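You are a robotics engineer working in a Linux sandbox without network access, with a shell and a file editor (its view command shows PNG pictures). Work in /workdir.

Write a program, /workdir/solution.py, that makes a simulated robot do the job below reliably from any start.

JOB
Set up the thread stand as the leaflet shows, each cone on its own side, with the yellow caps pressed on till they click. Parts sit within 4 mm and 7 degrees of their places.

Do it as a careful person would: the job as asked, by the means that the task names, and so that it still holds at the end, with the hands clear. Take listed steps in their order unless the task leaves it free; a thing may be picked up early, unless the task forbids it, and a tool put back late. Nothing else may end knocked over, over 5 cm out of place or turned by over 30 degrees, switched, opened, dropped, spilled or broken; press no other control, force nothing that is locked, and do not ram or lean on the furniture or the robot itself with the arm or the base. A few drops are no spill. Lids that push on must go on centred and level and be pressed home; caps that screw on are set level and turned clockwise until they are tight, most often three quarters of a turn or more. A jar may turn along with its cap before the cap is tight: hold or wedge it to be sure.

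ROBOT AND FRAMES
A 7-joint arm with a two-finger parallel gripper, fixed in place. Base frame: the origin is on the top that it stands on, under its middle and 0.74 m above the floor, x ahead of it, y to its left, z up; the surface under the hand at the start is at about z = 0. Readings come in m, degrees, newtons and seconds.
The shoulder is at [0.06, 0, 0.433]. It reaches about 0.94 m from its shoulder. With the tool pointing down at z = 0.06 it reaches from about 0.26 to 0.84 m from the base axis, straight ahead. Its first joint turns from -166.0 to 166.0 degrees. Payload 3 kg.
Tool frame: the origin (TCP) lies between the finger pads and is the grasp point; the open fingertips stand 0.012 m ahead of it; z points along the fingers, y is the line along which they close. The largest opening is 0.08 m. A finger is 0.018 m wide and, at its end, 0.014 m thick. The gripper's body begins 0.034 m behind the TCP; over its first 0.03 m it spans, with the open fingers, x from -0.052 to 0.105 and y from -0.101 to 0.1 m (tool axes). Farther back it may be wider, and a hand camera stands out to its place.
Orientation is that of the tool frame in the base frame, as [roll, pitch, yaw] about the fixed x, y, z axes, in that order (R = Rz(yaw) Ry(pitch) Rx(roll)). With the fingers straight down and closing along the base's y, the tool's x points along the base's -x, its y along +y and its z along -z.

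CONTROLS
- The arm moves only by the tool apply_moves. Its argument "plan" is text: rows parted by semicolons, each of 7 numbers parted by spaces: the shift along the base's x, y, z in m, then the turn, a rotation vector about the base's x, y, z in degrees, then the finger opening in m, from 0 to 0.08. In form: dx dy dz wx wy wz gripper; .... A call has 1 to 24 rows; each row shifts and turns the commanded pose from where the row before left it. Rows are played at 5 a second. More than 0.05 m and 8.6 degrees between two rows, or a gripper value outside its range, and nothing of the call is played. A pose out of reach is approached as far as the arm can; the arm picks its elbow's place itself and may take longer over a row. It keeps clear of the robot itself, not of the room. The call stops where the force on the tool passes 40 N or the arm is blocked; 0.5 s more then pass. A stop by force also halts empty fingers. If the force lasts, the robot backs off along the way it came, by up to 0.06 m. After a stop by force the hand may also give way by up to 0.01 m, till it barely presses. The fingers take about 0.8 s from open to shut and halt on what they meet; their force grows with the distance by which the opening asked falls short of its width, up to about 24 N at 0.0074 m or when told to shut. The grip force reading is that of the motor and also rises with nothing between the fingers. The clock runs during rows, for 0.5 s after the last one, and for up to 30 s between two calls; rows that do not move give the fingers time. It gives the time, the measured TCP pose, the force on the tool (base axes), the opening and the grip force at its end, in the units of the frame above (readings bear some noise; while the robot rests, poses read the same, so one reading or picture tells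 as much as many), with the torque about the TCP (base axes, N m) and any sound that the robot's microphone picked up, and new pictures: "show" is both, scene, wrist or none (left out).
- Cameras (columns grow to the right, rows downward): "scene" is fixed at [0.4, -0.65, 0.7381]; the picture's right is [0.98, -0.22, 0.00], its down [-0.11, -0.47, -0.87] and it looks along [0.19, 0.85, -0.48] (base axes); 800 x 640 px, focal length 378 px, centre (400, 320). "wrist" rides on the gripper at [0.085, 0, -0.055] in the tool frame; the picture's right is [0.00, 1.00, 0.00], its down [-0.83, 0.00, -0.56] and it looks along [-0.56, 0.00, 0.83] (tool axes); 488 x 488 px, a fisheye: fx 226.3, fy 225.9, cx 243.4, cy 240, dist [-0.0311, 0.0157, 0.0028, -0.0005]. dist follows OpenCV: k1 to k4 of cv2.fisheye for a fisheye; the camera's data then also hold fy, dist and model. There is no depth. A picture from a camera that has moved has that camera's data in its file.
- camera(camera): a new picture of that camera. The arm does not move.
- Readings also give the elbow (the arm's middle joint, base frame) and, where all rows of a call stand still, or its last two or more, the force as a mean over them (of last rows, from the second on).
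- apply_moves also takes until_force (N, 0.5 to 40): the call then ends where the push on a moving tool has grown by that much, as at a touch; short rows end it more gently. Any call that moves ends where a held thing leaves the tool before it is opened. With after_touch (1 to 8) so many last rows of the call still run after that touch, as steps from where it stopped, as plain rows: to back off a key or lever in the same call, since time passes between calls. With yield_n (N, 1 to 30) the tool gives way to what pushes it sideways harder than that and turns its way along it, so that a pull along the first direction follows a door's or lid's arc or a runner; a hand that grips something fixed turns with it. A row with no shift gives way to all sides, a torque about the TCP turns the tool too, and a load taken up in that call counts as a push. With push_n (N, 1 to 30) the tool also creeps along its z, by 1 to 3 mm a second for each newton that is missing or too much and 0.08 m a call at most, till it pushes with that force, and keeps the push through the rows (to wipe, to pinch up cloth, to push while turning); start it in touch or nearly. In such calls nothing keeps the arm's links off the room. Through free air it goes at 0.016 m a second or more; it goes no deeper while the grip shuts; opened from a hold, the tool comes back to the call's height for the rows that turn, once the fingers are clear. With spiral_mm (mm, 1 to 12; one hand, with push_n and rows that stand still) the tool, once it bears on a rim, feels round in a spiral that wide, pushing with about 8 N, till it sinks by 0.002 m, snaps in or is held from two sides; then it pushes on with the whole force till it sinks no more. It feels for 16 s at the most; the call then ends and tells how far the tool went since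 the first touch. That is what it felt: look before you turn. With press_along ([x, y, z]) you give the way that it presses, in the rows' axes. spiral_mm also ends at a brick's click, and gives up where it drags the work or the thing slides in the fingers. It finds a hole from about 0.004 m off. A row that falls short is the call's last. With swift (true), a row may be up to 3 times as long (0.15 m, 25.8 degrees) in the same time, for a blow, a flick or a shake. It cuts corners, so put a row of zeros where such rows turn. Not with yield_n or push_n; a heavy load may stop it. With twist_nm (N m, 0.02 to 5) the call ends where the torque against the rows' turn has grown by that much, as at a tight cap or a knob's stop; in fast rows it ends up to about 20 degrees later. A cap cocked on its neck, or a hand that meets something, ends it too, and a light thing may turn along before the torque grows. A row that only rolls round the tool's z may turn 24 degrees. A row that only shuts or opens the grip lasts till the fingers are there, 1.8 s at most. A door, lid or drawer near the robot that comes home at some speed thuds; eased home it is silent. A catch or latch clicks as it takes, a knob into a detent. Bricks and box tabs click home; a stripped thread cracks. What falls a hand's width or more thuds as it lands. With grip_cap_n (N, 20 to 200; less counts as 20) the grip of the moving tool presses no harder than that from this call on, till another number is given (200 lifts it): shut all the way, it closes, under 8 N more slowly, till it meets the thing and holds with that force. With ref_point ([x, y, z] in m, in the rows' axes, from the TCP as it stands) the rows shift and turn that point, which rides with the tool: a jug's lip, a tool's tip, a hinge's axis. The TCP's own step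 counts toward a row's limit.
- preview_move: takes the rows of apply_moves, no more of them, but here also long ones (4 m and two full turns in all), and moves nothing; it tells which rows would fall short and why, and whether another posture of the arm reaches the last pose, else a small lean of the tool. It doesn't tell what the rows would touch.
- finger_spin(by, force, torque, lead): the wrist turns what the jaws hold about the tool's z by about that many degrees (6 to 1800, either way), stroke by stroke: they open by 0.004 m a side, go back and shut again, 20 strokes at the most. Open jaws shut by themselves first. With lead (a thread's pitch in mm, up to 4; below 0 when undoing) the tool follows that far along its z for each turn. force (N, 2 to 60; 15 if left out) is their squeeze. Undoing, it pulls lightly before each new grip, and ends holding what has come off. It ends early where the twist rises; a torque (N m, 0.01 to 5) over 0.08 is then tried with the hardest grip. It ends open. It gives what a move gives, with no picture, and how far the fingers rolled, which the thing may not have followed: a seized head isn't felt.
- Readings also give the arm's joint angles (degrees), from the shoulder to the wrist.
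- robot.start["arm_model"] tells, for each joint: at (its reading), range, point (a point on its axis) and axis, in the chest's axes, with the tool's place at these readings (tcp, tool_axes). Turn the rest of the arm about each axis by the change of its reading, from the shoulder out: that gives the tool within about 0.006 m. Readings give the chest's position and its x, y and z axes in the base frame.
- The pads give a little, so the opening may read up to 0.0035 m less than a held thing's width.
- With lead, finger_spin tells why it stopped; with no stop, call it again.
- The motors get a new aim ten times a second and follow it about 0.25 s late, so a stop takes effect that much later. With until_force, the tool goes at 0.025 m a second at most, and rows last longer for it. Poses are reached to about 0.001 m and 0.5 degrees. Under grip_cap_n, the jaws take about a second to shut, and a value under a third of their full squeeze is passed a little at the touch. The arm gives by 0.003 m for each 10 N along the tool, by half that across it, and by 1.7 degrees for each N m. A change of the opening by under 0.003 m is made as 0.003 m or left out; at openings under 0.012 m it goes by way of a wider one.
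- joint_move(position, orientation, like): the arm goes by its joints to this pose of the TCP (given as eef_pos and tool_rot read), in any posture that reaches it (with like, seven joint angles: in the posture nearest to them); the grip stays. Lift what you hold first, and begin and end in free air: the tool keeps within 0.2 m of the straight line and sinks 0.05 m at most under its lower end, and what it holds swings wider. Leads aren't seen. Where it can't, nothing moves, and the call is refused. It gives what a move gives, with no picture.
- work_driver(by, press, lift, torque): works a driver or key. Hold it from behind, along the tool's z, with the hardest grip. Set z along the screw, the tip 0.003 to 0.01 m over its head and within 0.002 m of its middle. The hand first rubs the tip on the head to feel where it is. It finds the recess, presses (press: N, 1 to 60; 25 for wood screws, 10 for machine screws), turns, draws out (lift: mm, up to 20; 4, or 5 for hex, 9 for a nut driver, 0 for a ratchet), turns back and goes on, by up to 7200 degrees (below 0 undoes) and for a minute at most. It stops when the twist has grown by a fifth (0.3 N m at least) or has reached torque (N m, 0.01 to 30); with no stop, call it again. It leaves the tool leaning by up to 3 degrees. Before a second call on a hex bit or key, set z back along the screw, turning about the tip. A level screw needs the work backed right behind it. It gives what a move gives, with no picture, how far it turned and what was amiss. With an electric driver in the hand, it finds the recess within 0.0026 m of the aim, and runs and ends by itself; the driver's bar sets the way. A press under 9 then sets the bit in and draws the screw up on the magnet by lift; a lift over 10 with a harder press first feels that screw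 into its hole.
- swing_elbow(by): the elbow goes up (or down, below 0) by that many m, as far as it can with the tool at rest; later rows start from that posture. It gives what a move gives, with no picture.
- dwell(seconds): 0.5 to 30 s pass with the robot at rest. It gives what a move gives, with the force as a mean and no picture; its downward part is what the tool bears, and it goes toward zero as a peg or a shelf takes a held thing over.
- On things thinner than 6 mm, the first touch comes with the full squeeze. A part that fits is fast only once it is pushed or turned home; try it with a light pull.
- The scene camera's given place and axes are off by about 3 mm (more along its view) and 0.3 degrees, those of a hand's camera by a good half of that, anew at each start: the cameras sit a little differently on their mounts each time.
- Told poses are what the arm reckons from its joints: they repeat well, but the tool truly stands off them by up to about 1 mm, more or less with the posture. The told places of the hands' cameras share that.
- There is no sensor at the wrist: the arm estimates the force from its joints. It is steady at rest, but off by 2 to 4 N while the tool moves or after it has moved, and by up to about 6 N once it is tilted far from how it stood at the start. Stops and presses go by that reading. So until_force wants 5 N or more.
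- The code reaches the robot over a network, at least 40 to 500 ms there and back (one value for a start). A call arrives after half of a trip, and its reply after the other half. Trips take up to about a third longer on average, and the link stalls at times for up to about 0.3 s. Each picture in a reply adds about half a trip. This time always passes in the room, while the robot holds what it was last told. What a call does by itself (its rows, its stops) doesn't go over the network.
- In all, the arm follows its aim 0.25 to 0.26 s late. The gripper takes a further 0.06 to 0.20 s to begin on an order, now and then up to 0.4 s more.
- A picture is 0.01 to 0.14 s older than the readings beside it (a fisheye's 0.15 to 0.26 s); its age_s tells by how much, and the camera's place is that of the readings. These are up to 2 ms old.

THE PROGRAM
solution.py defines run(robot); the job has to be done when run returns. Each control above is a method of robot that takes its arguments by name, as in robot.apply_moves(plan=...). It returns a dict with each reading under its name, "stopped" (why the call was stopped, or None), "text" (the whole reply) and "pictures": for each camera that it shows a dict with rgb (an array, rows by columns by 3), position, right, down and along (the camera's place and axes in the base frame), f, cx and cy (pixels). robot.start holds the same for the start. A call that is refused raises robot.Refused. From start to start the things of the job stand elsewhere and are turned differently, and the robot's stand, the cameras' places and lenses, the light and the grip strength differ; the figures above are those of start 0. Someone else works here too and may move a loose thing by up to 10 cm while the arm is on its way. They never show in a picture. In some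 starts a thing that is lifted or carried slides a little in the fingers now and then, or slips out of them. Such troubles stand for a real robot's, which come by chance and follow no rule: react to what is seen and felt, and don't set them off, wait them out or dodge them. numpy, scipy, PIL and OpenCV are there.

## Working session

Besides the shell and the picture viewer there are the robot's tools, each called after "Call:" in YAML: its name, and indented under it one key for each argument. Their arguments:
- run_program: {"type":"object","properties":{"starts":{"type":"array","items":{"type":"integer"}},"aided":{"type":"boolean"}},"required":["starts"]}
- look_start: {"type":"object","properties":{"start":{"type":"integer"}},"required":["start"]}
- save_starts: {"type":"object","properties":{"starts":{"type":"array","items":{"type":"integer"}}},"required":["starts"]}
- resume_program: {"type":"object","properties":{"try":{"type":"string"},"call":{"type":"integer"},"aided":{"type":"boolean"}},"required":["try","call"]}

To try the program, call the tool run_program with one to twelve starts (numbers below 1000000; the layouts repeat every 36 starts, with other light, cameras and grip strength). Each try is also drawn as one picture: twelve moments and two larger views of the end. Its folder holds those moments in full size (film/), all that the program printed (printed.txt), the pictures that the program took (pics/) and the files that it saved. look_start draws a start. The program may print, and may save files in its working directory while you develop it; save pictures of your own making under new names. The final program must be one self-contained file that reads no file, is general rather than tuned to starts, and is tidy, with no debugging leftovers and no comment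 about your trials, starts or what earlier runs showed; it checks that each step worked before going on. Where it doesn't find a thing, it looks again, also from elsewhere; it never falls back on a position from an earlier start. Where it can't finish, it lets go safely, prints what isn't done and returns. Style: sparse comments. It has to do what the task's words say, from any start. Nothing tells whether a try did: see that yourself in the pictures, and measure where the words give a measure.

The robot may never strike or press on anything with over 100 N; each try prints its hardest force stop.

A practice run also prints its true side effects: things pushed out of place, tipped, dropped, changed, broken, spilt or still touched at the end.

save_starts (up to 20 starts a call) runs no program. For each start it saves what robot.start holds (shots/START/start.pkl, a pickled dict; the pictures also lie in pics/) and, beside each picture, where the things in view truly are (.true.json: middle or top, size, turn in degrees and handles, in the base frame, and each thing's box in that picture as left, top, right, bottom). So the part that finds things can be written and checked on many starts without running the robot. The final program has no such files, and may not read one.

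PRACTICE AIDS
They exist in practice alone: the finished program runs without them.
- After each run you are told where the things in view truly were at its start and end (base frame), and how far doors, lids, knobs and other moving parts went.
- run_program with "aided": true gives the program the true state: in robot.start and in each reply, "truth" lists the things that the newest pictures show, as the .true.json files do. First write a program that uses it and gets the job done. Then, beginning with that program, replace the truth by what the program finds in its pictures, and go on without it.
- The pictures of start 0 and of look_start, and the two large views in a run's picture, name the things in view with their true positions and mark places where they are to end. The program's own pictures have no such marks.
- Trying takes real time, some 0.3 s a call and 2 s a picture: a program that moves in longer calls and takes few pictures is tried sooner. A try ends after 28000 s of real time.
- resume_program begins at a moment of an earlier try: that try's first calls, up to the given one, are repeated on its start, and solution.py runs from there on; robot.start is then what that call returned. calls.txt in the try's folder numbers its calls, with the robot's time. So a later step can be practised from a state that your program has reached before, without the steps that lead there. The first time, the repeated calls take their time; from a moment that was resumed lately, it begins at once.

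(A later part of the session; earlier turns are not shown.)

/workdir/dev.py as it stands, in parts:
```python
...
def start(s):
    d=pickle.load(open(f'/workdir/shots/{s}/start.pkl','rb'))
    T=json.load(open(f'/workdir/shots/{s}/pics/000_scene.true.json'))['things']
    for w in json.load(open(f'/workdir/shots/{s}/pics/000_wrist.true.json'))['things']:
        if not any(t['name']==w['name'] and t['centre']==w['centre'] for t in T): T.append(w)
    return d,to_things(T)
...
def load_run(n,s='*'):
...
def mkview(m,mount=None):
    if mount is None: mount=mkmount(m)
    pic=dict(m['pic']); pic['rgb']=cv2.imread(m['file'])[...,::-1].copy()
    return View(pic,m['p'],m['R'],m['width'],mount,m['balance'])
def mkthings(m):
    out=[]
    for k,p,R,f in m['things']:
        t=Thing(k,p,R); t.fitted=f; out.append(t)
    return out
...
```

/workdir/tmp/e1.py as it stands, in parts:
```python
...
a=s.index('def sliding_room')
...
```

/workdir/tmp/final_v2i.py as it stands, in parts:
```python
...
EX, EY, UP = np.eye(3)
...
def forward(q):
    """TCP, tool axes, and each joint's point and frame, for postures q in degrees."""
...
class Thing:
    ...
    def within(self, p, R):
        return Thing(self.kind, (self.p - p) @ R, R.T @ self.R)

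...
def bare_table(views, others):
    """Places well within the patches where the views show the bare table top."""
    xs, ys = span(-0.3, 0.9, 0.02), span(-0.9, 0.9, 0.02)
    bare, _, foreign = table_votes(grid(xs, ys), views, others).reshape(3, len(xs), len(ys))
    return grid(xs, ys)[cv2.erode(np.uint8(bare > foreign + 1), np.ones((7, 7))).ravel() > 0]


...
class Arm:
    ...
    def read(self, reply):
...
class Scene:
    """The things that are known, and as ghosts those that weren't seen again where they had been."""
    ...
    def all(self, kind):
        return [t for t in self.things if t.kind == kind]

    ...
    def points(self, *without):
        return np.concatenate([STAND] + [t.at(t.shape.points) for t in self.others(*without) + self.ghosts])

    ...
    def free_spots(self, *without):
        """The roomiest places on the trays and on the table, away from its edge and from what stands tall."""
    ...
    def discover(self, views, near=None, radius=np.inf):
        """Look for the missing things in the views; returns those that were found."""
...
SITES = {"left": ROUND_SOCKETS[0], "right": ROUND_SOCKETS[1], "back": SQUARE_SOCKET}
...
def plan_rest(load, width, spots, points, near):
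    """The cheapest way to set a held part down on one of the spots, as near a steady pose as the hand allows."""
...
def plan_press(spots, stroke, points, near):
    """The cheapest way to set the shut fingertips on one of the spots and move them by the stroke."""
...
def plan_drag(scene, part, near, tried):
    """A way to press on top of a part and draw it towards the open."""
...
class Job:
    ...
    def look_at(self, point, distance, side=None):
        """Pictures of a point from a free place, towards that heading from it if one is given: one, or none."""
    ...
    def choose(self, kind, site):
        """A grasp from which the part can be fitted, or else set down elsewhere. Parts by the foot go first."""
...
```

```bash
cd /workdir && sed -n 594,790p solution.py; sed -n 947,1242p solution.py
```

```text
# ---------------------------------------------------------------- fitting shapes to pictures

def spread(x=0.0, y=0.0, z=0.0, rx=0.0, ry=0.0, rz=0.0):
    """How far a pose may be off, in mm and degrees."""
    return np.r_[np.array([x, y, z]) * MM, np.radians([rx, ry, rz])]


def edge_terms(thing, view, others, reach, axes, pivot):
    """Edge candidates around a thing's outline, and how the outline moves with the thing and with the camera."""
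    outline = Outline(thing, view, others)
    if not len(outline.index):
        return None
    uv, offsets, strengths = outline.candidates(thing, np.ceil(reach * 1.5))
    points = thing.at(outline.local)
    g = np.stack([((view.project(points + 1e-4 * e) - uv) * outline.normal).sum(1) for e in np.eye(3)], 1) / 1e-4
    of_thing = np.column_stack([g @ axes, np.cross(points - pivot, g) @ axes, outline.rim])
    of_camera = -np.column_stack([g @ view.tool_R, np.cross(points - view.origin, g) @ view.tool_R])
    return of_thing, of_camera, offsets, strengths, outline.weight


def robust_step(J, offsets, strengths, weights, reach, spent):
    """The step, in standard deviations, that best lays the outlines on the candidates."""
    step = np.zeros(J.shape[1])
    for width in np.r_[np.geomspace(reach, 0.7, 7), 0.7, 0.7]:
        odds = strengths * np.exp(-0.5 * ((offsets - (J @ step)[:, None]) / width) ** 2)
        mass = odds.sum(1)
        target = (odds * offsets).sum(1) / (mass + 1e-9)
        w = weights * mass / (mass + 0.3) / max(width, 1.0) ** 2
        step = np.linalg.solve(J.T @ (J * w[:, None]) + np.eye(len(step)), J.T @ (w * target) - spent)
    return step


def nudge(thing, step, axes, pivot):
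    swing = turn(axes @ step[3:6])
    thing.p, thing.R = pivot + swing @ (thing.p - pivot) + axes @ step[:3], swing @ thing.R


def fit(thing, views, others, sigma, reach=4.0, axes=np.eye(3), pivot=None, rounds=2):
    """Move the thing till its edges lie on those of the pictures."""
    pivot = thing.p if pivot is None else pivot
    scale, spent = np.r_[sigma, 0.4], np.zeros(7)
    for _ in range(rounds):
        terms = [t for t in (edge_terms(thing, view, others, reach, axes, pivot) for view in views) if t]
        if not terms:
            return
        J, _, *edges = map(np.concatenate, zip(*terms))
        step = robust_step(J * scale, *edges, reach, spent)
        spent[:6] += step[:6]
        nudge(thing, step * scale, axes, pivot)
        pivot = pivot + axes @ (step * scale)[:3]
        reach = max(reach / 2, 1.5)


def calibrate(mount, sightings, others):
    """Fit the camera's mount along with the places of things, each seen in several views."""
    count = len(sightings)
    scale = np.concatenate([np.r_[spread(5, 5, 0.3, 0, 0, 2 * bool(t.shape.symmetry)), 0.4] for t, _ in sightings]
                           + [spread(2, 2, 2, 0.2, 0.2, 0.2)])
    spent = np.r_[np.zeros(7 * count), mount.error / scale[-6:]]
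    for reach in (5, 3, 1.5):
        rows = []
        for i, (thing, views) in enumerate(sightings):
            for terms in filter(None, (edge_terms(thing, v, others, reach, np.eye(3), thing.middle) for v in views)):
                J = np.zeros((len(terms[0]), len(scale)))
                J[:, 7 * i:7 * i + 7], J[:, -6:] = terms[:2]
                rows.append((J * scale,) + terms[2:])
        step = robust_step(*map(np.concatenate, zip(*rows)), reach, spent)
        spent += step * (np.arange(len(step)) % 7 < 6)
        step *= scale
        for i, (thing, _) in enumerate(sightings):
            nudge(thing, step[7 * i:], np.eye(3), thing.middle)
        mount.error += step[-6:]


def agreement(thing, views, others):
    """How well the pictures bear out the thing's pose (0 to 1), what share of it they show, and how many edges."""
    score, weight, share = 0.0, 1e-9, 0.0
    for view in views:
        outline = Outline(thing, view, others)
        if outline.share > 0.1:
            uv, offsets, strengths = outline.candidates(thing, 2)
            edge = (strengths * np.exp(-0.5 * (offsets / 1.1) ** 2)).max(1)
            inside, outside = outline.contrast(uv, 2.0)
            edge = np.sqrt(edge * view.edginess(uv, outline.normal))
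            colour = inside * (1 - outside) if outline.tinted else edge
            w = outline.weight * np.where(outline.rim, 1, 0.3)
            score += (w * (edge + colour) / 2).sum()
            weight += w.sum()
            share = max(share, outline.share)
    return score / weight, share, weight


def sweep(thing, views, others, shifts, blur, along=None):
    """Rough agreement of the thing at each of the shifts; if along is given, by the edges across it."""
    score, weight = np.zeros(len(shifts)), np.full(len(shifts), 1e-9)
    for view in views:
        outline = Outline(thing, view, others)
        w = outline.weight * outline.rim
        if along is not None:
            points = thing.at(outline.local)
            w = w * (unit(view.project(points + MM * along) - view.project(points)) * outline.normal).sum(1) ** 2
        if np.count_nonzero(w) < 8:
            continue
        w = np.cumsum(w)
        keep = np.searchsorted(w, np.linspace(0.01, 0.99, 56) * w[-1])
        outline.colour, outline.rim, outline.normal = outline.colour[keep], outline.rim[keep], outline.normal[keep]
        uv = view.project(thing.at(outline.local[keep])[:, None] + shifts)
        if outline.tinted:
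            inside, outside = outline.contrast(uv, max(1.5, 0.7 * blur * view.f[0] / norm(thing.middle - view.origin)))
            value = inside * (1 - outside)
        else:
            value = view.edginess(uv, outline.normal[:, None])
        shown = view.shows(uv) * w[-1]
        score += (value * shown).sum(0)
        weight += shown.sum(0) + 3 * w[-1]
    return score / weight


def settle(thing, views, others, radius, step, yaws=(0,), keep=1):
    """The best poses of a thing that is slid and turned on its support, with their agreements."""
    offsets = span(-radius, radius, step)
    shifts = grid(offsets, offsets, [0])
    found = []
    for yaw in yaws:
        trial = Thing(thing.kind, thing.p, rot(2, yaw) @ thing.R)
        trial.p += thing.middle - trial.middle
        scores = sweep(trial, views, others, shifts, step)
        trial.p += shifts[scores.argmax()]
        found.append((scores.max(), trial))
    results = []
    for _, trial in sorted(found, key=lambda f: -f[0])[:keep]:
        turns = 0 if trial.shape.symmetry == 0 and abs(trial.R[2, 2]) > 0.99 else 8
        pixels = max(step * v.f[0] / norm(trial.middle - v.origin) for v in views)
        fit(trial, views, others, spread(10, 10, rz=turns), np.clip(pixels, 2.5, 6), pivot=trial.middle, rounds=3)
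        results.append((agreement(trial, views, others)[0], trial))
    return sorted(results, key=lambda f: -f[0])


def blobs(kind, view, others):
    """Places and headings of patches of the kind's colour and size that no known thing accounts for."""
    shape = SHAPES[kind]
    mask = cv2.GaussianBlur(view.member(shape.colour), (0, 0), 1.5 if shape.radius > 0.1 else 0.5) > 0.5
    if shape.colour in (GREEN, CARD, STEEL):
        mask = cv2.morphologyEx(mask.astype(np.uint8), cv2.MORPH_CLOSE, np.ones((3, 3))) > 0
    uv = np.argwhere(mask)[:, ::-1].astype(float)
    points = view.on_level(uv, 0.012 if shape.colour == STEEL else shape.centre[2] + 0.002)
    free = view.shows(uv) & (norm(points - SHOULDER) < 1.15)
    free &= (points[:, 0] > 0.15) | (points[:, 1] > 0.22) | (points[:, 1] < -0.135)
    rays = view.rays(uv)
    alike = (WHITE, STEEL) if shape.colour in (WHITE, STEEL) else (shape.colour,)
    for other in [view.hand] + view.carried + [t for t in others if t.shape.colour in alike + (CARD,)]:
        free &= np.isinf(other.trace(view.origin, rays, -4 * MM)[0])
    mask[mask] = free
    points = points[free]
    labels = cv2.connectedComponents(mask.astype(np.uint8))[1][mask]
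    areas = (norm(points - view.origin) / view.f[0]) ** 2 / np.maximum(-rays[free, 2], 0.3)
    extent = np.sort(np.ptp(shape.corners, axis=0))
    expected = 0.0012 if kind == "guide" else extent[1] * extent[2]
    sizes = np.bincount(labels, areas, 1) / expected
    found = []
    for i in sorted(np.nonzero((sizes > 0.15) & (sizes < 4))[0], key=lambda i: abs(np.log(sizes[i]))):
        patch = points[labels == i]
        place = np.average(patch, 0, areas[labels == i])
        axes = np.linalg.eigh((patch - place).T @ (patch - place))[1]
        _, width, length = np.ptp(patch @ axes, axis=0)
        if shape.colour != STEEL or max(0.4 * shape.height, 3 * width) < length < 1.5 * shape.height:
            found.append((place, heading(axes[:, 2])))
    return found


def table_votes(places, views, others):
    """For places at table height, how many views show the table top, one of the things, or something else."""
    places, votes = np.column_stack([places, np.zeros(len(places))]), np.zeros((3, len(places)))
    for view in views:
        uv, rays = view.project(places), unit(places - view.origin)
        known = np.any([np.isfinite(t.trace(view.origin, rays, -3 * MM)[0]) for t in others + [view.hand]], 0)
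        bare = sample(view.member(TABLE), uv) > 0.3
        votes += view.shows(uv) & [bare & ~known, known, ~bare & ~known]
    return votes


def amid_table(ring, views, others, share=0.7):
    """Whether the table top, or things known to be on it, show at that share of a ring's points."""
    votes = table_votes(ring, views, others)
    return votes[:2].sum() > share * votes.sum()


def bare_table(views, others):
    """Places well within the patches where the views show the bare table top."""
    xs, ys = span(-0.3, 0.9, 0.02), span(-0.9, 0.9, 0.02)
    bare, _, foreign = table_votes(grid(xs, ys), views, others).reshape(3, len(xs), len(ys))
    return grid(xs, ys)[cv2.erode(np.uint8(bare > foreign + 1), np.ones((7, 7))).ravel() > 0]


# ---------------------------------------------------------------- moving

CAMERA = np.array([0.085, 0.0, -0.055])
# ---------------------------------------------------------------- what is where

COUNTS = {"spindle tray": 1, "cone tray": 1, "foot": 1, "leaflet": 1, "red cone": 1, "blue cone": 1,
          "holder": 2, "cap": 2, "guide": 1, "spindle": 2, "mast": 1}
FLOORS = {"spindle tray": 0.004, "cone tray": 0.004, "foot": 0.01}
RODS = {"spindle": ROUND_SLEEVES, "mast": SQUARE_SLEEVE[None]}
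CREDIBLE = {"leaflet": 0.5, "spindle tray": 0.35, "cone tray": 0.3, "foot": 0.4, "spindle": 0.18, "mast": 0.22}
RESTING_LEANS = {"red cone": (0, 95, 180), "blue cone": (0, 95, 180), "holder": (0, 90, 137, 180), "cap": (0, 90, 180),
                 "guide": (0, 167, -90), "spindle": (90,), "mast": (90,)}
PROPPED_LEANS = {"red cone": (15, 80, 110), "blue cone": (15, 80, 110), "holder": (15, 35, 160), "cap": (25, 155),
                 "guide": (12, -12, 180), "spindle": (70, 82, 98, 110), "mast": (70, 82, 98, 110)}


def credible(kind):
    return CREDIBLE.get(kind, 0.42)


def all_yaws(kind):
    return np.arange(0, SHAPES[kind].symmetry or 1, 10)


def best_first(found):
    return sorted(found, key=lambda f: -f[0])


def in_sleeves(kind, tray):
    """Poses of rods that would stand in the tray's sleeves."""
    return [Thing(kind, tray.at(MM * s * [1, 1, 0]) + FLOORS[tray.kind] * UP, tray.R, 0.012) for s in RODS[kind]]


def rods_in_sleeves(kind, tray, views, others):
    """These poses fitted to the views, with their agreements."""
    rods = in_sleeves(kind, tray)
    for rod in rods:
        fit(rod, views, others, spread(1, 1, 0, 1, 1), 2.5, pivot=rod.at(rod.pivot * UP))
    return [(agreement(rod, views, others)[0], rod) for rod in rods]


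def hole_down(cap, views):
    """The cap's pose, turned over if the views show its hole at the other end."""
    votes = 0.0
    for pose, sign in ((cap, -1), (cap.turned_over(), 1)):
        for view in views:
            facing = pose.R[:, 2] @ unit(pose.p - view.origin)
            hole, ring = (view.project(pose.at(disc(radius) @ [EX, EY])) for radius in (0.002, 0.0085))
            if facing > 0.2 and view.shows(ring).all():
                light = view.features[2]
                darker = np.median(sample(light, ring)) - np.percentile(sample(light, hole), 25)
                votes += sign * facing * sample(view.member(YELLOW), ring).mean() ** 2 * (min(darker, 0.7) - 0.3)
    return cap.turned_over() if votes > 0.03 else cap


class Scene:
    """The things that are known, and as ghosts those that weren't seen again where they had been."""

    def __init__(self):
        self.things, self.ghosts, self.held, self.bare = [], [], None, np.zeros((0, 2))

    def all(self, kind):
        return [t for t in self.things if t.kind == kind]

    def missing(self):
        return [kind for kind, count in COUNTS.items() if len(self.all(kind)) + (kind == self.held) < count]

    def others(self, *these):
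        return [t for t in self.things if t not in these]

    def points(self, *without):
        return np.concatenate([STAND] + [t.at(t.shape.points) for t in self.others(*without) + self.ghosts])

    def support(self, p):
        """The tray or foot under a point, if any, and the height of the floor there."""
        for t in self.things:
            if t.kind in FLOORS and (abs((p - t.p) @ t.R) < t.shape.box[1])[:2].all():
                return t, t.p[2] + FLOORS[t.kind]
        return None, 0.0

    def resting(self, kind, place, R):
        thing = Thing(kind, place - R @ SHAPES[kind].centre, R)
        thing.p[2] = 0 if thing.big else thing.p[2] + self.support(place)[1] - thing.lowest
        return thing

    def can_rest(self, thing, propped):
        """Whether the thing stays out of the floors and touches one, with something under it if it needs a prop."""
        corners = thing.at(thing.shape.corners)
        height = min(p[2] - self.support(p)[1] for p in corners[np.argsort(corners[:, 2])[::4]])
        if not propped:
            return abs(height) < 0.005
        points, own = self.points(), thing.at(thing.shape.points)
        points = points[(points[:, 2] > 0.006) & (norm(points - thing.middle) < thing.shape.radius + 0.01)]
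        return height > -0.005 and norm(points[:, None] - own).min(initial=1) < 0.011

    def inland(self, places):
        """How far the places are inside what is surely table: between the robot, the big things and bare patches."""
        corners = np.vstack([SHOULDER] + [t.at(t.shape.corners) for t in self.things if t.big])
        hull = cv2.convexHull(np.vstack([corners[:, :2], self.bare]).astype(np.float32))
        return np.array([cv2.pointPolygonTest(hull, tuple(p[:2]), True) for p in places])

    def free_spots(self, *without):
        """The roomiest places on the trays and on the table, away from its edge and from what stands tall."""
        points, rated = self.points(*without), []
        places = grid(span(0, 0.8, 0.04), span(-0.8, 0.8, 0.04))
        for (x, y), inland in zip(places, self.inland(places)):
            base, floor = self.support(np.array([x, y, 0]))
            distances = norm(points[:, :2] - [x, y])
            room = distances[points[:, 2] > floor + 0.001].min(initial=min(inland, 0.1))
            if room > 0.05 and (base is None or base.kind != "foot"):
                room += distances[points[:, 2] > 0.14].min(initial=0.2) / 3 + 0.03 * bool(base)
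                rated.append((room - abs(np.hypot(x, y) - 0.53) / 5, [x, y, floor]))
        return np.array([spot for _, spot in best_first(rated)[:10]]).reshape(-1, 3)

    def add(self, thing):
        if not thing.big and thing.base is None:
            thing.base = self.support(thing.middle)[0]
        self.things.append(thing)
        self.ghosts = [t for t in self.ghosts if t.kind in self.missing()]

    def lose(self, thing):
        self.things.remove(thing)
        self.ghosts.append(thing)

    def move(self, thing, pose, riders=False):
        """Give the thing a new pose; what is fitted to it goes along, and with riders all that rests on it."""
        for rider in self.things:
            if rider.base is thing and (riders or rider.fitted):
                moved = rider.within(thing.p, thing.R).out_of(pose.p, pose.R)
                rider.p, rider.R = moved.p, moved.R
        thing.p, thing.R = pose.p, pose.R

    def refined(self, thing, views, reach=4.0):
        """The thing's pose fitted to the views within the freedom that it has, and its agreement."""
        trial, others = thing.copy(), self.others(thing)
        turns = 3 if thing.shape.symmetry or thing.lean > 8 else 0
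        if thing.pivot is None:
            fit(trial, views, others, spread(4, 4, rz=turns), reach, pivot=trial.middle)
        else:
            fit(trial, views, others, spread(0.8, 0.8, 0.3, 1.5, 1.5, turns), reach, pivot=trial.at(thing.pivot * UP))
        return agreement(trial, views, others)[0], trial

    def in_view(self, thing, views, share):
        near = [v for v in views if norm(thing.middle - v.origin) < 0.55 + thing.shape.radius]
        return agreement(thing, near, self.things)[1] > share

    def shows(self, thing, view):
        """Whether the view shows the thing well, and where it is known to be."""
        if not self.in_view(thing, [view], 0.4):
            return False
        score, pose = self.refined(thing, [view])
        return score > credible(thing.kind) and norm(pose.middle - thing.middle) < 0.008

    def follow(self, thing, views, share=0.3, margin=0.0):
        """Update a thing's pose from the views; tells whether it is there, or None if they can't show that."""
        if not self.in_view(thing, views, share):
            return None
        score, pose = self.refined(thing, views)
        if score < credible(thing.kind) + margin:
            return False
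        if thing.kind == "foot" or not thing.big or self.in_view(thing, views, 0.7):
            self.move(thing, pose)
        return True

    def loose_near(self, point, radius):
        return [t for kind in COUNTS for t in self.all(kind)
                if not t.fitted and norm((t.middle - point)[:2]) < radius + t.shape.radius]

    def relocate(self, thing, views):
        """Update a tray, the foot or the leaflet, searching around if it has been moved."""
        if self.follow(thing, views, 0.4, 0.08) is False:
            others = [t for t in self.others(thing) if t.base is not thing]
            score, pose = settle(thing, views, others, 0.114, 0.006, np.arange(-45, 46, 7.5), keep=3)[0]
            if score > max(self.refined(thing, views)[0] + 0.1, credible(thing.kind) + 0.05):
                self.move(thing, pose, riders=True)

    def recheck(self, views, point):
        """Update the loose things round a point; those that aren't plainly in their places count as missing again."""
        for thing in self.loose_near(point, 0.17):
            if thing.big:
                self.relocate(thing, views)
            elif self.follow(thing, views, 0.45, 0.08 if thing.kind == "guide" else 0.15) is False:
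                self.lose(thing)

    def upright(self, kind, place, views):
        thing = self.resting(kind, place, np.eye(3))
        radius = 0.006 if kind in RODS else max(0.015, thing.shape.radius * 0.55)
        score, pose = settle(thing, views, self.things, radius, radius / 6, all_yaws(kind), keep=3)[0]
        if kind == "spindle tray" and score > credible(kind):
            ways = pose, Thing(kind, pose.p, rot(2, 180) @ pose.R)
            rods = [sum(f[0] for rod in RODS for f in rods_in_sleeves(rod, way, views, self.things)) for way in ways]
            pose = ways[np.argmax(rods)]
        return score, pose

    def fallen(self, kind, place, direction, views):
        """The way of lying about near a place that explains the most edges, and its agreement."""
        found = [(-np.inf, 0.0, self.resting(kind, place, np.eye(3)))]
        for lean in RESTING_LEANS[kind] + PROPPED_LEANS[kind]:
            thing = self.resting(kind, place, rot(0, lean))
            radius = max(0.018, thing.shape.radius * 0.55)
            if kind in RODS:
                step, yaws = 0.003, direction + 90 + grid((0, 180), span(-9, 9, 3)).sum(1)
            else:
                step, yaws = radius / 6, np.arange(0, thing.shape.symmetry or (360 if lean % 180 else 1), 15)
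            for _, flat in settle(thing, views, self.things, radius, step, yaws, keep=2):
                free = flat.copy()
                fit(free, views, self.things, spread(5, 5, 5, 7, 7, 5), 4, pivot=free.middle, rounds=3)
                for pose, propped in ((flat, lean in PROPPED_LEANS[kind]), (free, True)):
                    if self.can_rest(pose, propped) and not self.overlaps(pose):
                        score, _, edges = agreement(pose, views, self.things)
                        score -= 0.05 * propped
                        found.append(((score - 0.8 * credible(kind)) * edges, score, pose))
        return best_first(found)[0][1:]

    def candidates(self, kind, views, near, radius):
        """Poses for a thing of the kind with their agreements: upright ones, or any within the radius of a place."""
        ghosts = [self.refined(t, views) for t in self.ghosts if t.kind == kind and self.in_view(t, views, 0.3)]
        found = [(score + 0.04, pose) for score, pose in ghosts]
        any_pose = near is not None and kind in RESTING_LEANS
        for foot in self.all("foot") if kind == "leaflet" else []:
            for facing in rot(2, all_yaws(kind)):
                found += settle(Thing(kind, foot.p + facing @ (0.3 * EY), facing), views, self.things, 0.08, 0.01)
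        if kind in RODS:
            found += [f for tray in self.all("spindle tray") for f in rods_in_sleeves(kind, tray, views, self.things)]
            if not any_pose:
                return found
            sleeves = [rod.middle for _, rod in found]
            for floor in (0.002, 0.009):
                standing = Thing(kind, np.r_[near[:2], floor], np.eye(3))
                place = settle(standing, views, self.things, 0.111, 0.003, all_yaws(kind)[::3])[0][1].middle
                if all(norm((place - sleeve)[:2]) > 0.015 for sleeve in sleeves):
                    found.append(self.upright(kind, place, views))
        size, tried = SHAPES[kind].radius, []
        for view in views:
            patches = [(place, direction) for place, direction in blobs(kind, view, self.things)
                       if not any_pose or norm(place - near) < radius
                       and amid_table(place[:2] + disc(size + 0.015), views, self.things)]
            for place, direction in patches[:4]:
                if all(norm(place - other) > max(0.008, size / 5) for other in tried):
                    tried.append(place)
                    found.append(self.fallen(kind, place, direction, views) if any_pose
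                                 else self.upright(kind, place, views))
        return found

    def overlaps(self, thing):
        if thing.big:
            return any(t.big and norm((t.middle - thing.middle)[:2]) < 0.15 for t in self.things)
        return any(t.contains(thing.at(thing.shape.core)).mean() > 0.12 for t in self.things)

    def discover(self, views, near=None, radius=np.inf):
        """Look for the missing things in the views; returns those that were found."""
        new = []
        for kind in self.missing():
            for score, thing in best_first(self.candidates(kind, views, near, radius)):
                if kind == "cap" and near is not None:
                    thing = hole_down(thing, views)
                needed = 0.33 if kind in RODS and thing.pivot is None else credible(kind)
                take = score > needed and kind in self.missing() and not self.overlaps(thing)
                if take and kind in FLOORS:
                    ring = thing.at(1.13 * thing.shape.solids[0].edges[:, :3])[:, :2]
                    take = amid_table(ring, views, self.things, 0.55)
                if take:
                    self.add(thing)
                    new.append(thing)
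        return new


def pose_in_hand(load, view, others, expected):
    """The held part's pose in the tool frame, after any slide or swing between the pads, and its agreement."""
    p, R = view.tool_p, view.tool_R
    is_rod = load.kind in RODS
    view.carried = []

    def fitted(pose):
        axes = np.column_stack([np.cross(R[:, 1], pose.R[:, 2]), R[:, 1], pose.R[:, 2]])
        along, swing = (0.3, 0.2) if is_rod else (1.5, 1.0 if load.kind == "guide" else 0.4)
        fit(pose, [view], others, spread(0.15, 0.7, along, 0.3, swing, 0.7 * bool(load.shape.symmetry)), 3, axes, p)
        return agreement(pose, [view], others)[0], pose

    score, best = fitted(load.out_of(p, R))
    slides, trials = np.arange(-0.02, 0.0121, 0.0005), []
    if is_rod:
        for pitch in np.outer((-1, 1), span(4.5, 18, 1.5)).ravel():
            trial = load.out_of(p, R @ rot(1, pitch))
            trials.append((agreement(trial, [view], others)[0] - abs(pitch) / 100, trial))
    else:
        for pitch in span(-24, 24, 3) if load.kind == "guide" or score < expected - 0.2 else (0,):
            trial = load.out_of(p, R @ rot(1, pitch))
            scores = sweep(trial, [view], others, slides[:, None] * UP, 0.001, UP) - 3 * abs(slides) - abs(pitch) / 200
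            trial.p += slides[scores.argmax()] * UP
            trials.append((scores.max(), trial))
    other, slid = best_first([fitted(trial) for _, trial in best_first(trials)[:3]])[0]
    if other > score + (0.17 if is_rod else 0.07):
        score, best = other, slid
    view.carried = [best]
    return best.within(p, R), score


# ---------------------------------------------------------------- planning
```

```bash
cd /workdir && cat dev.py | head -80; sed -n 1242,1474p solution.py
```

```text
import json,pickle,os,glob,time
import numpy as np, cv2
KIND={'thread stand foot':'foot','cone spindle':'spindle','cone holder':'holder','red thread cone':'red cone','blue thread cone':'blue cone','guide mast':'mast','thread guide':'guide','spindle cap':'cap','thread stand leaflet':'leaflet','thread cone tray':'cone tray','spindle tray':'spindle tray'}
import sys; sys.path.insert(0,"/workdir"); import devhook as dev
for _f in sorted(glob.glob('/workdir/src/*.py')): exec(compile(open(_f).read(),_f,'exec'))
STARTS=[s for s in range(36) if os.path.exists(f'/workdir/shots/{s}/start.pkl')]
def to_things(T):
    out=[]
    for t in T:
        k=KIND[t['name']]; R=rot(2,t['yaw']); p=np.array([*t['centre'][:2],t['foot_top_z'][0]])
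        if k=='guide': p+=R@[0,0.0271,0]
        th=Thing(k,p,R); th.raw=t; out.append(th)
    return out
def start(s):
    d=pickle.load(open(f'/workdir/shots/{s}/start.pkl','rb'))
    T=json.load(open(f'/workdir/shots/{s}/pics/000_scene.true.json'))['things']
    for w in json.load(open(f'/workdir/shots/{s}/pics/000_wrist.true.json'))['things']:
        if not any(t['name']==w['name'] and t['centre']==w['centre'] for t in T): T.append(w)
    return d,to_things(T)
def montage(ims,cols,out):
    h=max(i.shape[0] for i in ims); w=max(i.shape[1] for i in ims)
    ims=[np.pad(i,((0,h-i.shape[0]),(0,w-i.shape[1]),(0,0))) for i in ims]
    while len(ims)%cols: ims.append(ims[0]*0)
    cv2.imwrite(out,np.vstack([np.hstack(ims[i:i+cols]) for i in range(0,len(ims),cols)]))
from scipy.spatial.transform import Rotation as Rot
def start_view(d,mount=None):
    return View(d['pictures']['wrist'],np.array(d['eef_pos']),Rot.from_euler('xyz',d['tool_rot'],degrees=True).as_matrix(),d['grip_width'],mount or Mount(d['pictures']['wrist'],np.array(d['eef_pos']),Rot.from_euler('xyz',d['tool_rot'],degrees=True).as_matrix()),None)
def draw(view,things,others,box=(0,0,488,400),k=2,text=''):
    im=cv2.resize(np.clip(view.rgb[box[1]:box[3],box[0]:box[2],::-1],0,255).astype(np.uint8),None,fx=k,fy=k,interpolation=cv2.INTER_CUBIC)
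    for t in things:
        o=Outline(t,view,others)
        for u,r in zip((view.project(t.at(o.local))-box[:2]+.5)*k-.5,o.rim): cv2.circle(im,(int(round(u[0])),int(round(u[1]))),0 if k<2 else 1,(255,0,255) if r else (255,255,0),-1)
    cv2.putText(im,text,(3,14),0,.5,(0,0,255),1); return im
def load_run(n,s='*'):
    d=glob.glob('/workdir/runs/%03d_start%s'%(n,s))[0]; f=open(d+'/views.pkl','rb'); out={}
    pics=sorted(glob.glob(d+'/pics/*_wrist.png'),key=lambda f:int(os.path.basename(f).split('_')[0]))
    while True:
        try: m=pickle.load(f)
        except EOFError: break
        out[m['n']]=m
    pics=pics[len(pics)-len(out):] if len(pics)>=len(out) else pics[1:]
    for m,p in zip(out.values(),pics): m['file']=p
    return out
def mkview(m,mount=None):
    if mount is None: mount=mkmount(m)
    pic=dict(m['pic']); pic['rgb']=cv2.imread(m['file'])[...,::-1].copy()
    return View(pic,m['p'],m['R'],m['width'],mount,m['balance'])
def mkthings(m):
    out=[]
    for k,p,R,f in m['things']:
        t=Thing(k,p,R); t.fitted=f; out.append(t)
    return out
def mkmount(m):
    mount=Mount(m['pic'],m['p'],m['R']); mount.error=m['mount'].copy()
    if 'place' in m: mount.place,mount.axes=m['place'],m['axes']
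    return mount
# ---------------------------------------------------------------- planning

class Hold:
    """A way to grip a part, in mm in its own frame: the point between the pads, the width there,
    the hand's yaws and range of tilts that suit it, and the height that the fingertips must stay above.
    A makeshift hold only serves to move the part to a better place."""

    def __init__(self, point, width, cost=0, yaws=range(0, 360, 15), tilts=(0, 180), above=-np.inf, makeshift=False):
        self.point, self.width, self.above = MM * np.array(point), MM * width, MM * above
        self.cost, self.yaws, self.tilts, self.makeshift = cost, np.array(yaws), tilts, makeshift


def makeshifts(heights, width, **options):
    return [Hold((0, 0, z), width, 3, makeshift=True, **options) for z in heights]


class Fitting:
    """How a part is fitted, in mm: its seat's height over the table, how far above the seat it meets the socket
    or rod that takes it, and from how far above that the camera sees both."""

    def __init__(self, seat, depth, hover, *holds):
        self.seat, self.depth, self.hover, self.holds = MM * seat, MM * depth, MM * hover, holds


SQUARE = (0, 90, 180, 270)
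CONE_FITTING = Fitting(38, 97, 65, Hold((0, 0, 66), 42), Hold((0, 0, 16), 50, 4), *makeshifts((2,), 52))
FITTINGS = {
    "spindle": Fitting(10, 18, 45, Hold((0, 0, 100), 12), Hold((0, 0, 72), 12, 1.5), *makeshifts((4, 25, 50, 111), 12)),
    "holder": Fitting(28, 107, 65, Hold((0, 0, 20), 24, above=12), Hold((0, 0, 5), 56, 3)),
    "red cone": CONE_FITTING,
    "blue cone": CONE_FITTING,
    "cap": Fitting(123, 12, 35, Hold((0, 0, 10), 26, tilts=(0, 45)), *makeshifts((-6, 10, 23), 26)),
    "mast": Fitting(10, 26, 45, Hold((0, 0, 146), 12, 0, SQUARE), Hold((0, 0, 105), 12, 1.5, SQUARE),
                    *makeshifts((4, 25, 50, 78, 125), 12, yaws=SQUARE), *makeshifts((168,), 8, yaws=SQUARE)),
    "guide": Fitting(165, 18, 35, Hold((0, -2, 10), 24, 0, (0, 180), (0, 0)),
                     Hold((0, 0, 10), 20, 1, SQUARE, above=7.5),
                     Hold((0, -3, 6), 26, 0, (0, 180), (120, 180), makeshift=True)),
}
END_HOLDS = {"spindle": (Hold((0, 0, 119), 8, above=117), Hold((0, 0, -2), 12)),
             "mast": (Hold((0, 0, 166), 8, 0, SQUARE, above=162), Hold((0, 0, -2), 12, 0, SQUARE))}
SITES = {"left": ROUND_SOCKETS[0], "right": ROUND_SOCKETS[1], "back": SQUARE_SOCKET}
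APPROACH = 0.11
DRAGS = (0.03, 0.06, 0.1)
CELL, MAP = 0.004, 100
FINGERTIPS = np.array([0, 0, 0.012])
SPARE_OPENINGS = ((0.024, 0), (0.011, 3), (0.006, 6))

Grasp = namedtuple("Grasp", "cost posture part hold tilt opening number", defaults=[None] * 6)
Placing = namedtuple("Placing", "cost posture pose", defaults=[None] * 2)
Press = namedtuple("Press", "cost posture p stroke", defaults=[None] * 3)


def seat_on(foot, kind, site):
    seat = Thing(kind, MM * SITES[site] * [1, 1, 0] + FITTINGS[kind].seat * UP, np.eye(3)).out_of(foot.p, foot.R)
    seat.base, seat.pivot = foot, 0.022 - FITTINGS[kind].seat
    return seat


def grasp_poses(scene, part, hold, tilt, opening):
    """Tool poses that grip the part with that tilt against its axis, and how far the floor lifts them off it."""
    tips = box_corners(hand_boxes(opening)[6::2] * [0.9, 1, 1]).T
    local = tool_axes(hold.yaws, tilt)
    along = np.maximum(hold.above - hold.point[2] - (local[:, 2] @ tips).min(1), 0)
    p, R = part.at(hold.point + along[:, None] * UP), part.R @ local
    floor = scene.support(part.at(hold.point))[1]
    rise = np.maximum(floor + 0.0015 - p[:, 2] - (R[:, 2] @ tips).min(1), 0)
    return p + rise[:, None] * UP, R, rise


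def centred(load, hold):
    """A part's pose in the tool frame once the pads have squared and centred it."""
    axis = load.R[:, 2]
    R = turn(np.cross(axis, unit(axis * [1, 0, 1]))) @ load.R
    if load.shape.symmetry:
        R = R @ rot(2, wrap(heading(R[1]), 90))
    return Thing(load.kind, load.at(hold.point) * [1, 0, 1] - R @ hold.point, R)


def shortfall(load):
    """How far above its seat a part has to be let go, as the rod through it would meet the palm."""
    if load.kind in RODS:
        return 0.0
    lengths = span(0, FITTINGS[load.kind].depth, 0.001)
    tips, margin = load.at(lengths[:, None] * UP)[:, None], [0.007, 0.007, 0.004]
    hits = ((tips > HAND_BOXES[:, 0] - margin) & (tips < HAND_BOXES[:, 1] + margin)).all(2).any(1)
    return lengths[-1] - lengths[hits].min(initial=lengths[-1])


def plan_fit(load, width, seat, points, near):
    """The cheapest way to bring a part that is held like this down to its seat."""
    fitting, short = FITTINGS[load.kind], shortfall(load)
    turns = seat.R @ rot(2, np.arange(0, 360, load.shape.symmetry or 15))
    R = turns @ load.R.T
    p = seat.p + short * UP - R @ load.p
    boxes = hand_boxes(min(width + 0.018, 0.08))
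    strokes = np.tile((fitting.depth - short + fitting.hover) * UP, (len(p), 1))
    cost, postures = rate_strokes(p, R, strokes, hand_clearance(p, R, boxes, points) + 0.003, boxes, points, near)
    cost[1:] += 1.5 * bool(load.shape.symmetry)
    return Placing(cost.min(), postures[cost.argmin()], Thing(load.kind, seat.p, turns[cost.argmin()]))


def plan_rest(load, width, spots, points, near):
    """The cheapest way to set a held part down on one of the spots, as near a steady pose as the hand allows."""
    if not len(spots):
        return Placing(np.inf)
    boxes = hand_boxes(min(width + 0.018, 0.08))
    options = grid(np.arange(len(spots)), np.arange(0, 360, 30))
    places, raised = spots[options[:, 0]], points[points[:, 2] > 0.005]
    upright = np.degrees(np.arctan2(load.R[0, 2], -load.R[2, 2]))
    steady = np.array([0, 90, -90] if load.kind in RODS else [0])
    for off, lean in sorted((abs(steady - lean).min(), lean) for lean in range(-144, 145, 6)):
        R = tool_axes(options[:, 1], upright + lean)
        lowest = min((load.at(load.shape.corners) @ R[0, 2]).min(), (box_corners(boxes[6:]) @ R[0, 2]).min() - 0.001)
        if abs(wrap(upright + lean)) > 92 or (box_corners(boxes[:6]) @ R[0, 2]).min() < lowest + 0.006:
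            continue
        p = places - (R @ load.middle) * [1, 1, 0] - lowest * UP
        gap = np.minimum(hand_clearance(p, R, boxes[:6], points), hand_clearance(p, R, boxes[6:], raised, -np.inf))
        gap = np.minimum(gap, hand_clearance(p + R @ load.p, R @ load.R, load.shape.box[None], raised, -np.inf))
        cost, postures = rate_strokes(p, R, np.tile(0.07 * UP, (len(p), 1)), gap - 0.004, boxes, points, near)
        cost += options[:, 0] / 5
        if np.isfinite(cost.min()):
            best = cost.argmin()
            askew = off / 6 + 3 * (off > 50) + 10 * (off > 115)
            return Placing(cost[best] + askew, postures[best], load.out_of(p[best], R[best]))
    return Placing(np.inf)


def plan_pick(scene, part, holds, for_fitting, sequel, near, failed):
    """The cheapest grasp of a part, unlike the tool orientations that have failed; sequel rates what follows it."""
    points = scene.points(part, part.base if part.base and part.base.kind in RODS else None)
    own = part.at(part.shape.points)
    options = [(hold.cost + extra + (abs(tilt) + abs(part.lean - abs(tilt))) / 40,
                hold, tilt, min(hold.width + spare, 0.08))
               for hold in holds for tilt in span(-180, 180, 15) for spare, extra in SPARE_OPENINGS
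               if hold.tilts[0] <= abs(tilt) <= hold.tilts[1]
               and not (for_fitting and (hold.makeshift or abs(tilt) > 90))]
    best, rated = Grasp(np.inf), 0
    for least, hold, tilt, opening in sorted(options, key=lambda option: option[0]):
        if best.cost < least + 1 or rated > (200 if for_fitting else 16):
            break
        p, R, rise = grasp_poses(scene, part, hold, tilt, opening)
        numbers = np.nonzero((rise < 0.011) & (R[:, 2, 2] < -0.42))[0]
        if not len(numbers):
            continue
        p, R, boxes = p[numbers], R[numbers], hand_boxes(opening)
        raised = points[points[:, 2] > scene.support(part.at(hold.point))[1] + 0.001]
        jaws = np.concatenate([boxes[6:], [boxes[6] * [1, 0, 1] + [[0, -opening / 2, 0], [0, opening / 2, 0]]]])
        gap = np.minimum(hand_clearance(p, R, boxes[:6], points), hand_clearance(p, R, jaws, raised, -np.inf) + 0.001)
        gap = np.minimum(gap, hand_clearance(p, R, boxes[:6], own) + 0.012)
        gap[hand_clearance(p, R, boxes, own, -np.inf) < 0.0005] = 0
        cost, postures = rate_strokes(p, R, APPROACH * way_out(R), gap, boxes, points, near)
        cost += least + (np.degrees(np.arccos(-R[:, 2, 2].clip(-1, 1))) - abs(part.lean - abs(tilt))) / 40
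        cost += sum(3 * (norm(turn_between(other, R)) < 0.4) for other in failed)
        for i in np.argsort(cost)[:2 if part.kind == "guide" else 1]:
            if cost[i] < best.cost:
                rated += 1
                total = cost[i] + sequel(part, part.within(p[i], R[i]), hold.width) / 2
                if total < best.cost:
                    best = Grasp(total, postures[i], part, hold, tilt, opening, numbers[i])
    return best


def plan_press(spots, stroke, points, near):
    """The cheapest way to set the shut fingertips on one of the spots and move them by the stroke."""
    options = grid(np.arange(len(spots)), np.arange(0, 360, 15), (-40, -20, 0, 20, 40))
    R, boxes = tool_axes(options[:, 1], options[:, 2]), hand_boxes(0)
    p = spots[options[:, 0]] - R @ FINGERTIPS + 0.009 * np.sin(np.radians(abs(options[:, 2:]))) * UP
    gap = np.minimum(*(hand_clearance(p + part * stroke, R, boxes[:6], points) for part in (0, 1)))
    gap = np.minimum(gap, hand_clearance(p, R, boxes[6:], points) + 0.003)
    cost, postures = rate_strokes(p, R, np.tile(0.06 * UP, (len(p), 1)), gap, boxes, points, near)
    cost += rate_strokes(p, R, np.tile(stroke * [1, 1, 0], (len(p), 1)), gap, boxes, points, near)[0] / 2
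    cost += abs(options[:, 2]) / 10 + options[:, 0]
    return Press(cost.min(), postures[cost.argmin()], p[cost.argmin()], stroke)


def sliding_tolls(scene, part):
    """A map, centred on a part, of how hard it is to slide it through each cell: 1 where nothing is in its way."""
    def shadow(solids):
        covered = np.zeros((2 * MAP + 1, 2 * MAP + 1), np.float32)
        for corners in solids:
            cells = np.round((corners - part.middle)[:, 1::-1] / CELL).astype(np.int32) + MAP
            cv2.fillConvexPoly(covered, cv2.convexHull(cells), 1)
        return covered

    own = shadow(part.at(solid.corners) for solid in part.shape.solids)[MAP - 25:MAP + 26, MAP - 25:MAP + 26]
    low, high = part.lowest + 0.003, part.at(part.shape.corners)[:, 2].max()
    solids = [t.at(solid.corners) for t in scene.others(part) for solid in t.shape.solids]
    walls = shadow(corners for corners in solids if corners[:, 2].max() > low and corners[:, 2].min() < high)
    reach = norm((np.indices(walls.shape).transpose(1, 2, 0) - MAP) * CELL + (part.middle - SHOULDER)[:2])
    return 1 + 2 * cv2.filter2D(walls, -1, own) + 1000 * np.maximum(abs(reach - 0.54) - 0.26, 0)


def way_to_open(scene, part, points, tried, tolls):
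    """For each cell of that map, the toll to an untried place where the hand has room to grip the part."""
    cells = np.argwhere(tolls[::3, ::3] < 2) * 3
    shifts = np.pad(cells - MAP, ((0, 0), (0, 1))) * CELL
    places, way = part.middle + shifts, np.full(tolls.shape, np.inf)
    new = (scene.inland(places) > 0.06) & (norm(places[:, None] - tried).min(1) > 0.04)
    if not new.any():
        return way
    cells, shifts = cells[new], shifts[new]
    spots = part.at(np.outer((0.1, 0.5, 0.9) if part.kind in RODS else 0.5, part.shape.height * UP))
    spots[:, 2] = np.maximum(spots[:, 2], part.lowest + 0.014)
    yaws = heading(part.R[:, 2]) + np.arange(0, 360, 180 if 45 < part.lean < 135 else 45)
    boxes = hand_boxes(FITTINGS[part.kind].holds[0].width + 0.012)
    raised = points[points[:, 2] > part.lowest + 0.002]
    gap = np.max([hand_clearance(spot + shifts, np.tile(R, (len(shifts), 1, 1)), boxes, raised, -np.inf)
                  for spot in spots for R in tool_axes(yaws, 0)], 0)
    way[tuple(cells[gap > min(0.01 * len(tried), gap.max() - 0.002)].T)] = 0
    for shape in (cv2.MORPH_CROSS, cv2.MORPH_RECT) * MAP:
        way = np.minimum(way, cv2.erode(way, cv2.getStructuringElement(shape, (3, 3))) + tolls * CELL)
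    return way


def plan_drag(scene, part, near, tried):
    """A way to press on top of a part and draw it towards the open."""
    points, tolls = scene.points(part), sliding_tolls(scene, part)
    way = way_to_open(scene, part, points, tried, tolls)
    strokes = np.concatenate([rot(2, np.arange(0, 360, 10)) @ EX * length for length in DRAGS])
    cells = np.round(span(0, 1, 0.04)[:, None, None] * strokes[:, :2] / CELL).astype(int) + MAP
    along, left = tolls[cells[..., 0], cells[..., 1]], way[tuple(cells[-1].T)]
    useful = np.nonzero((left < way[MAP, MAP]) & (along.max(0) < tolls[MAP, MAP] + 40))[0]
    tops = np.outer((0.5, 0.2, 0.8), part.shape.height * UP)
    tops = part.at([tops[0], *(MM * EYES)] if part.kind == "guide" else tops) + UP
    tops[:, 2] -= [part.trace(top, -UP[None])[0][0] for top in tops]
    for i in useful[np.argsort((left + (along.mean(0) - 0.75) * norm(strokes))[useful])][:20]:
        press = plan_press(tops[np.isfinite(tops[:, 2])], strokes[i], points, near)
        if np.isfinite(press.cost):
            return press
    return Press(np.inf)


# ---------------------------------------------------------------- the job
```

```bash
cd /workdir && cat > tmp/mem.py <<'E'
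import tracemalloc, resource, pickle, sys
exec(open('/workdir/dev.py').read())
print('base rss', resource.getrusage(0).ru_maxrss//1024)
ms=load_run(44,222); m=ms[30]
sc=Scene(); sc.things=mkthings(m); pts=sc.points(); print(len(pts),'points')
class A: pass
job=Job.__new__(Job); job.scene=sc; job.arm=A(); job.arm.q=np.array([20,10,0,120,0,50,-30.]); job.load=None
got=[]
job.travel=lambda q:got.append(q); job.look=lambda:None
def meas(name,f):
    tracemalloc.start(); t=time.process_time(); r=f(); print(name,'peak MB',tracemalloc.get_traced_memory()[1]>>20,'cpu %.2f'%(time.process_time()-t)); tracemalloc.stop(); return r
foot=sc.all('foot')[0]
meas('look_at any',lambda:job.look_at(foot.p,0.3))
meas('look_at side',lambda:job.look_at(foot.p,0.2,30))
cap=[t for t in sc.all('cap') if not t.fitted][0]
got.append(meas('press',lambda:plan_press(np.array([cap.p+.02*UP]*3),0.03*EX,sc.points(cap),job.arm.q)).posture)
got.append(meas('drag',lambda:plan_drag(sc,cap,job.arm.q,np.array([cap.middle]))).posture)
job.stacks={s:[] for s in SITES}; job.failed_grasps=[]
g=meas('choose',lambda:job.choose('cap','left')); got.append(g.posture)
got.append(meas('rest',lambda:plan_rest(cap.within(*forward(g.posture)[:2]),.026,sc.free_spots(cap),sc.points(cap),job.arm.q)).posture)
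vs=[mkview(ms[i]) for i in (1,2,3,4)]
s2=Scene(); meas('discover',lambda:s2.discover(vs))
print('per view MB',[sum(a.nbytes for a in [v.rgb,*v.members.values(),*v.features[:2],v.features[2].base]+([v.tensor] if v.tensor is not None else []))>>20 for v in vs], {str(a.dtype) for a in vs[0].members.values()}, vs[0].features[0].dtype)
s2.things=[t for t in s2.things if t.kind not in('spindle','holder')]
meas('rediscover',lambda:s2.discover(vs[:3],s2.all('spindle tray')[0].p,0.3))
meas('bare',lambda:bare_table(vs,s2.things))
print('max rss', resource.getrusage(0).ru_maxrss//1024)
print(np.round([x for x in got if x is not None],3))
E
python3 tmp/mem.py 2>&1 | tee tmp/mem_before.txt
```

```text
base rss 83
3031 points
look_at any peak MB 82 cpu 0.43
look_at side peak MB 77 cpu 0.17
press peak MB 186 cpu 0.88
drag peak MB 198 cpu 1.34
choose peak MB 6 cpu 1.13
rest peak MB 23 cpu 0.32
discover peak MB 58 cpu 19.83
per view MB [19, 19, 19, 19] {'float32'} float32
Traceback (most recent call last):
  File "/workdir/tmp/mem.py", line 25, in <module>
    meas('rediscover',lambda:s2.discover(vs[:3],s2.all('spindle tray')[0].p,0.3))
    ~~~~^^^^^^^^^^^^^^^^^^^^^^^^^^^^^^^^^^^^^^^^^^^^^^^^^^^^^^^^^^^^^^^^^^^^^^^^^
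  File "/workdir/tmp/mem.py", line 11, in meas
    tracemalloc.start(); t=time.process_time(); r=f(); print(name,'peak MB',tracemalloc.get_traced_memory()[1]>>20,'cpu %.2f'%(time.process_time()-t)); tracemalloc.stop(); return r
                                                  ~^^
  File "/workdir/tmp/mem.py", line 25, in <lambda>
    meas('rediscover',lambda:s2.discover(vs[:3],s2.all('spindle tray')[0].p,0.3))
                                                ~~~~~~~~~~~~~~~~~~~~~~^^^
IndexError: list index out of range
```

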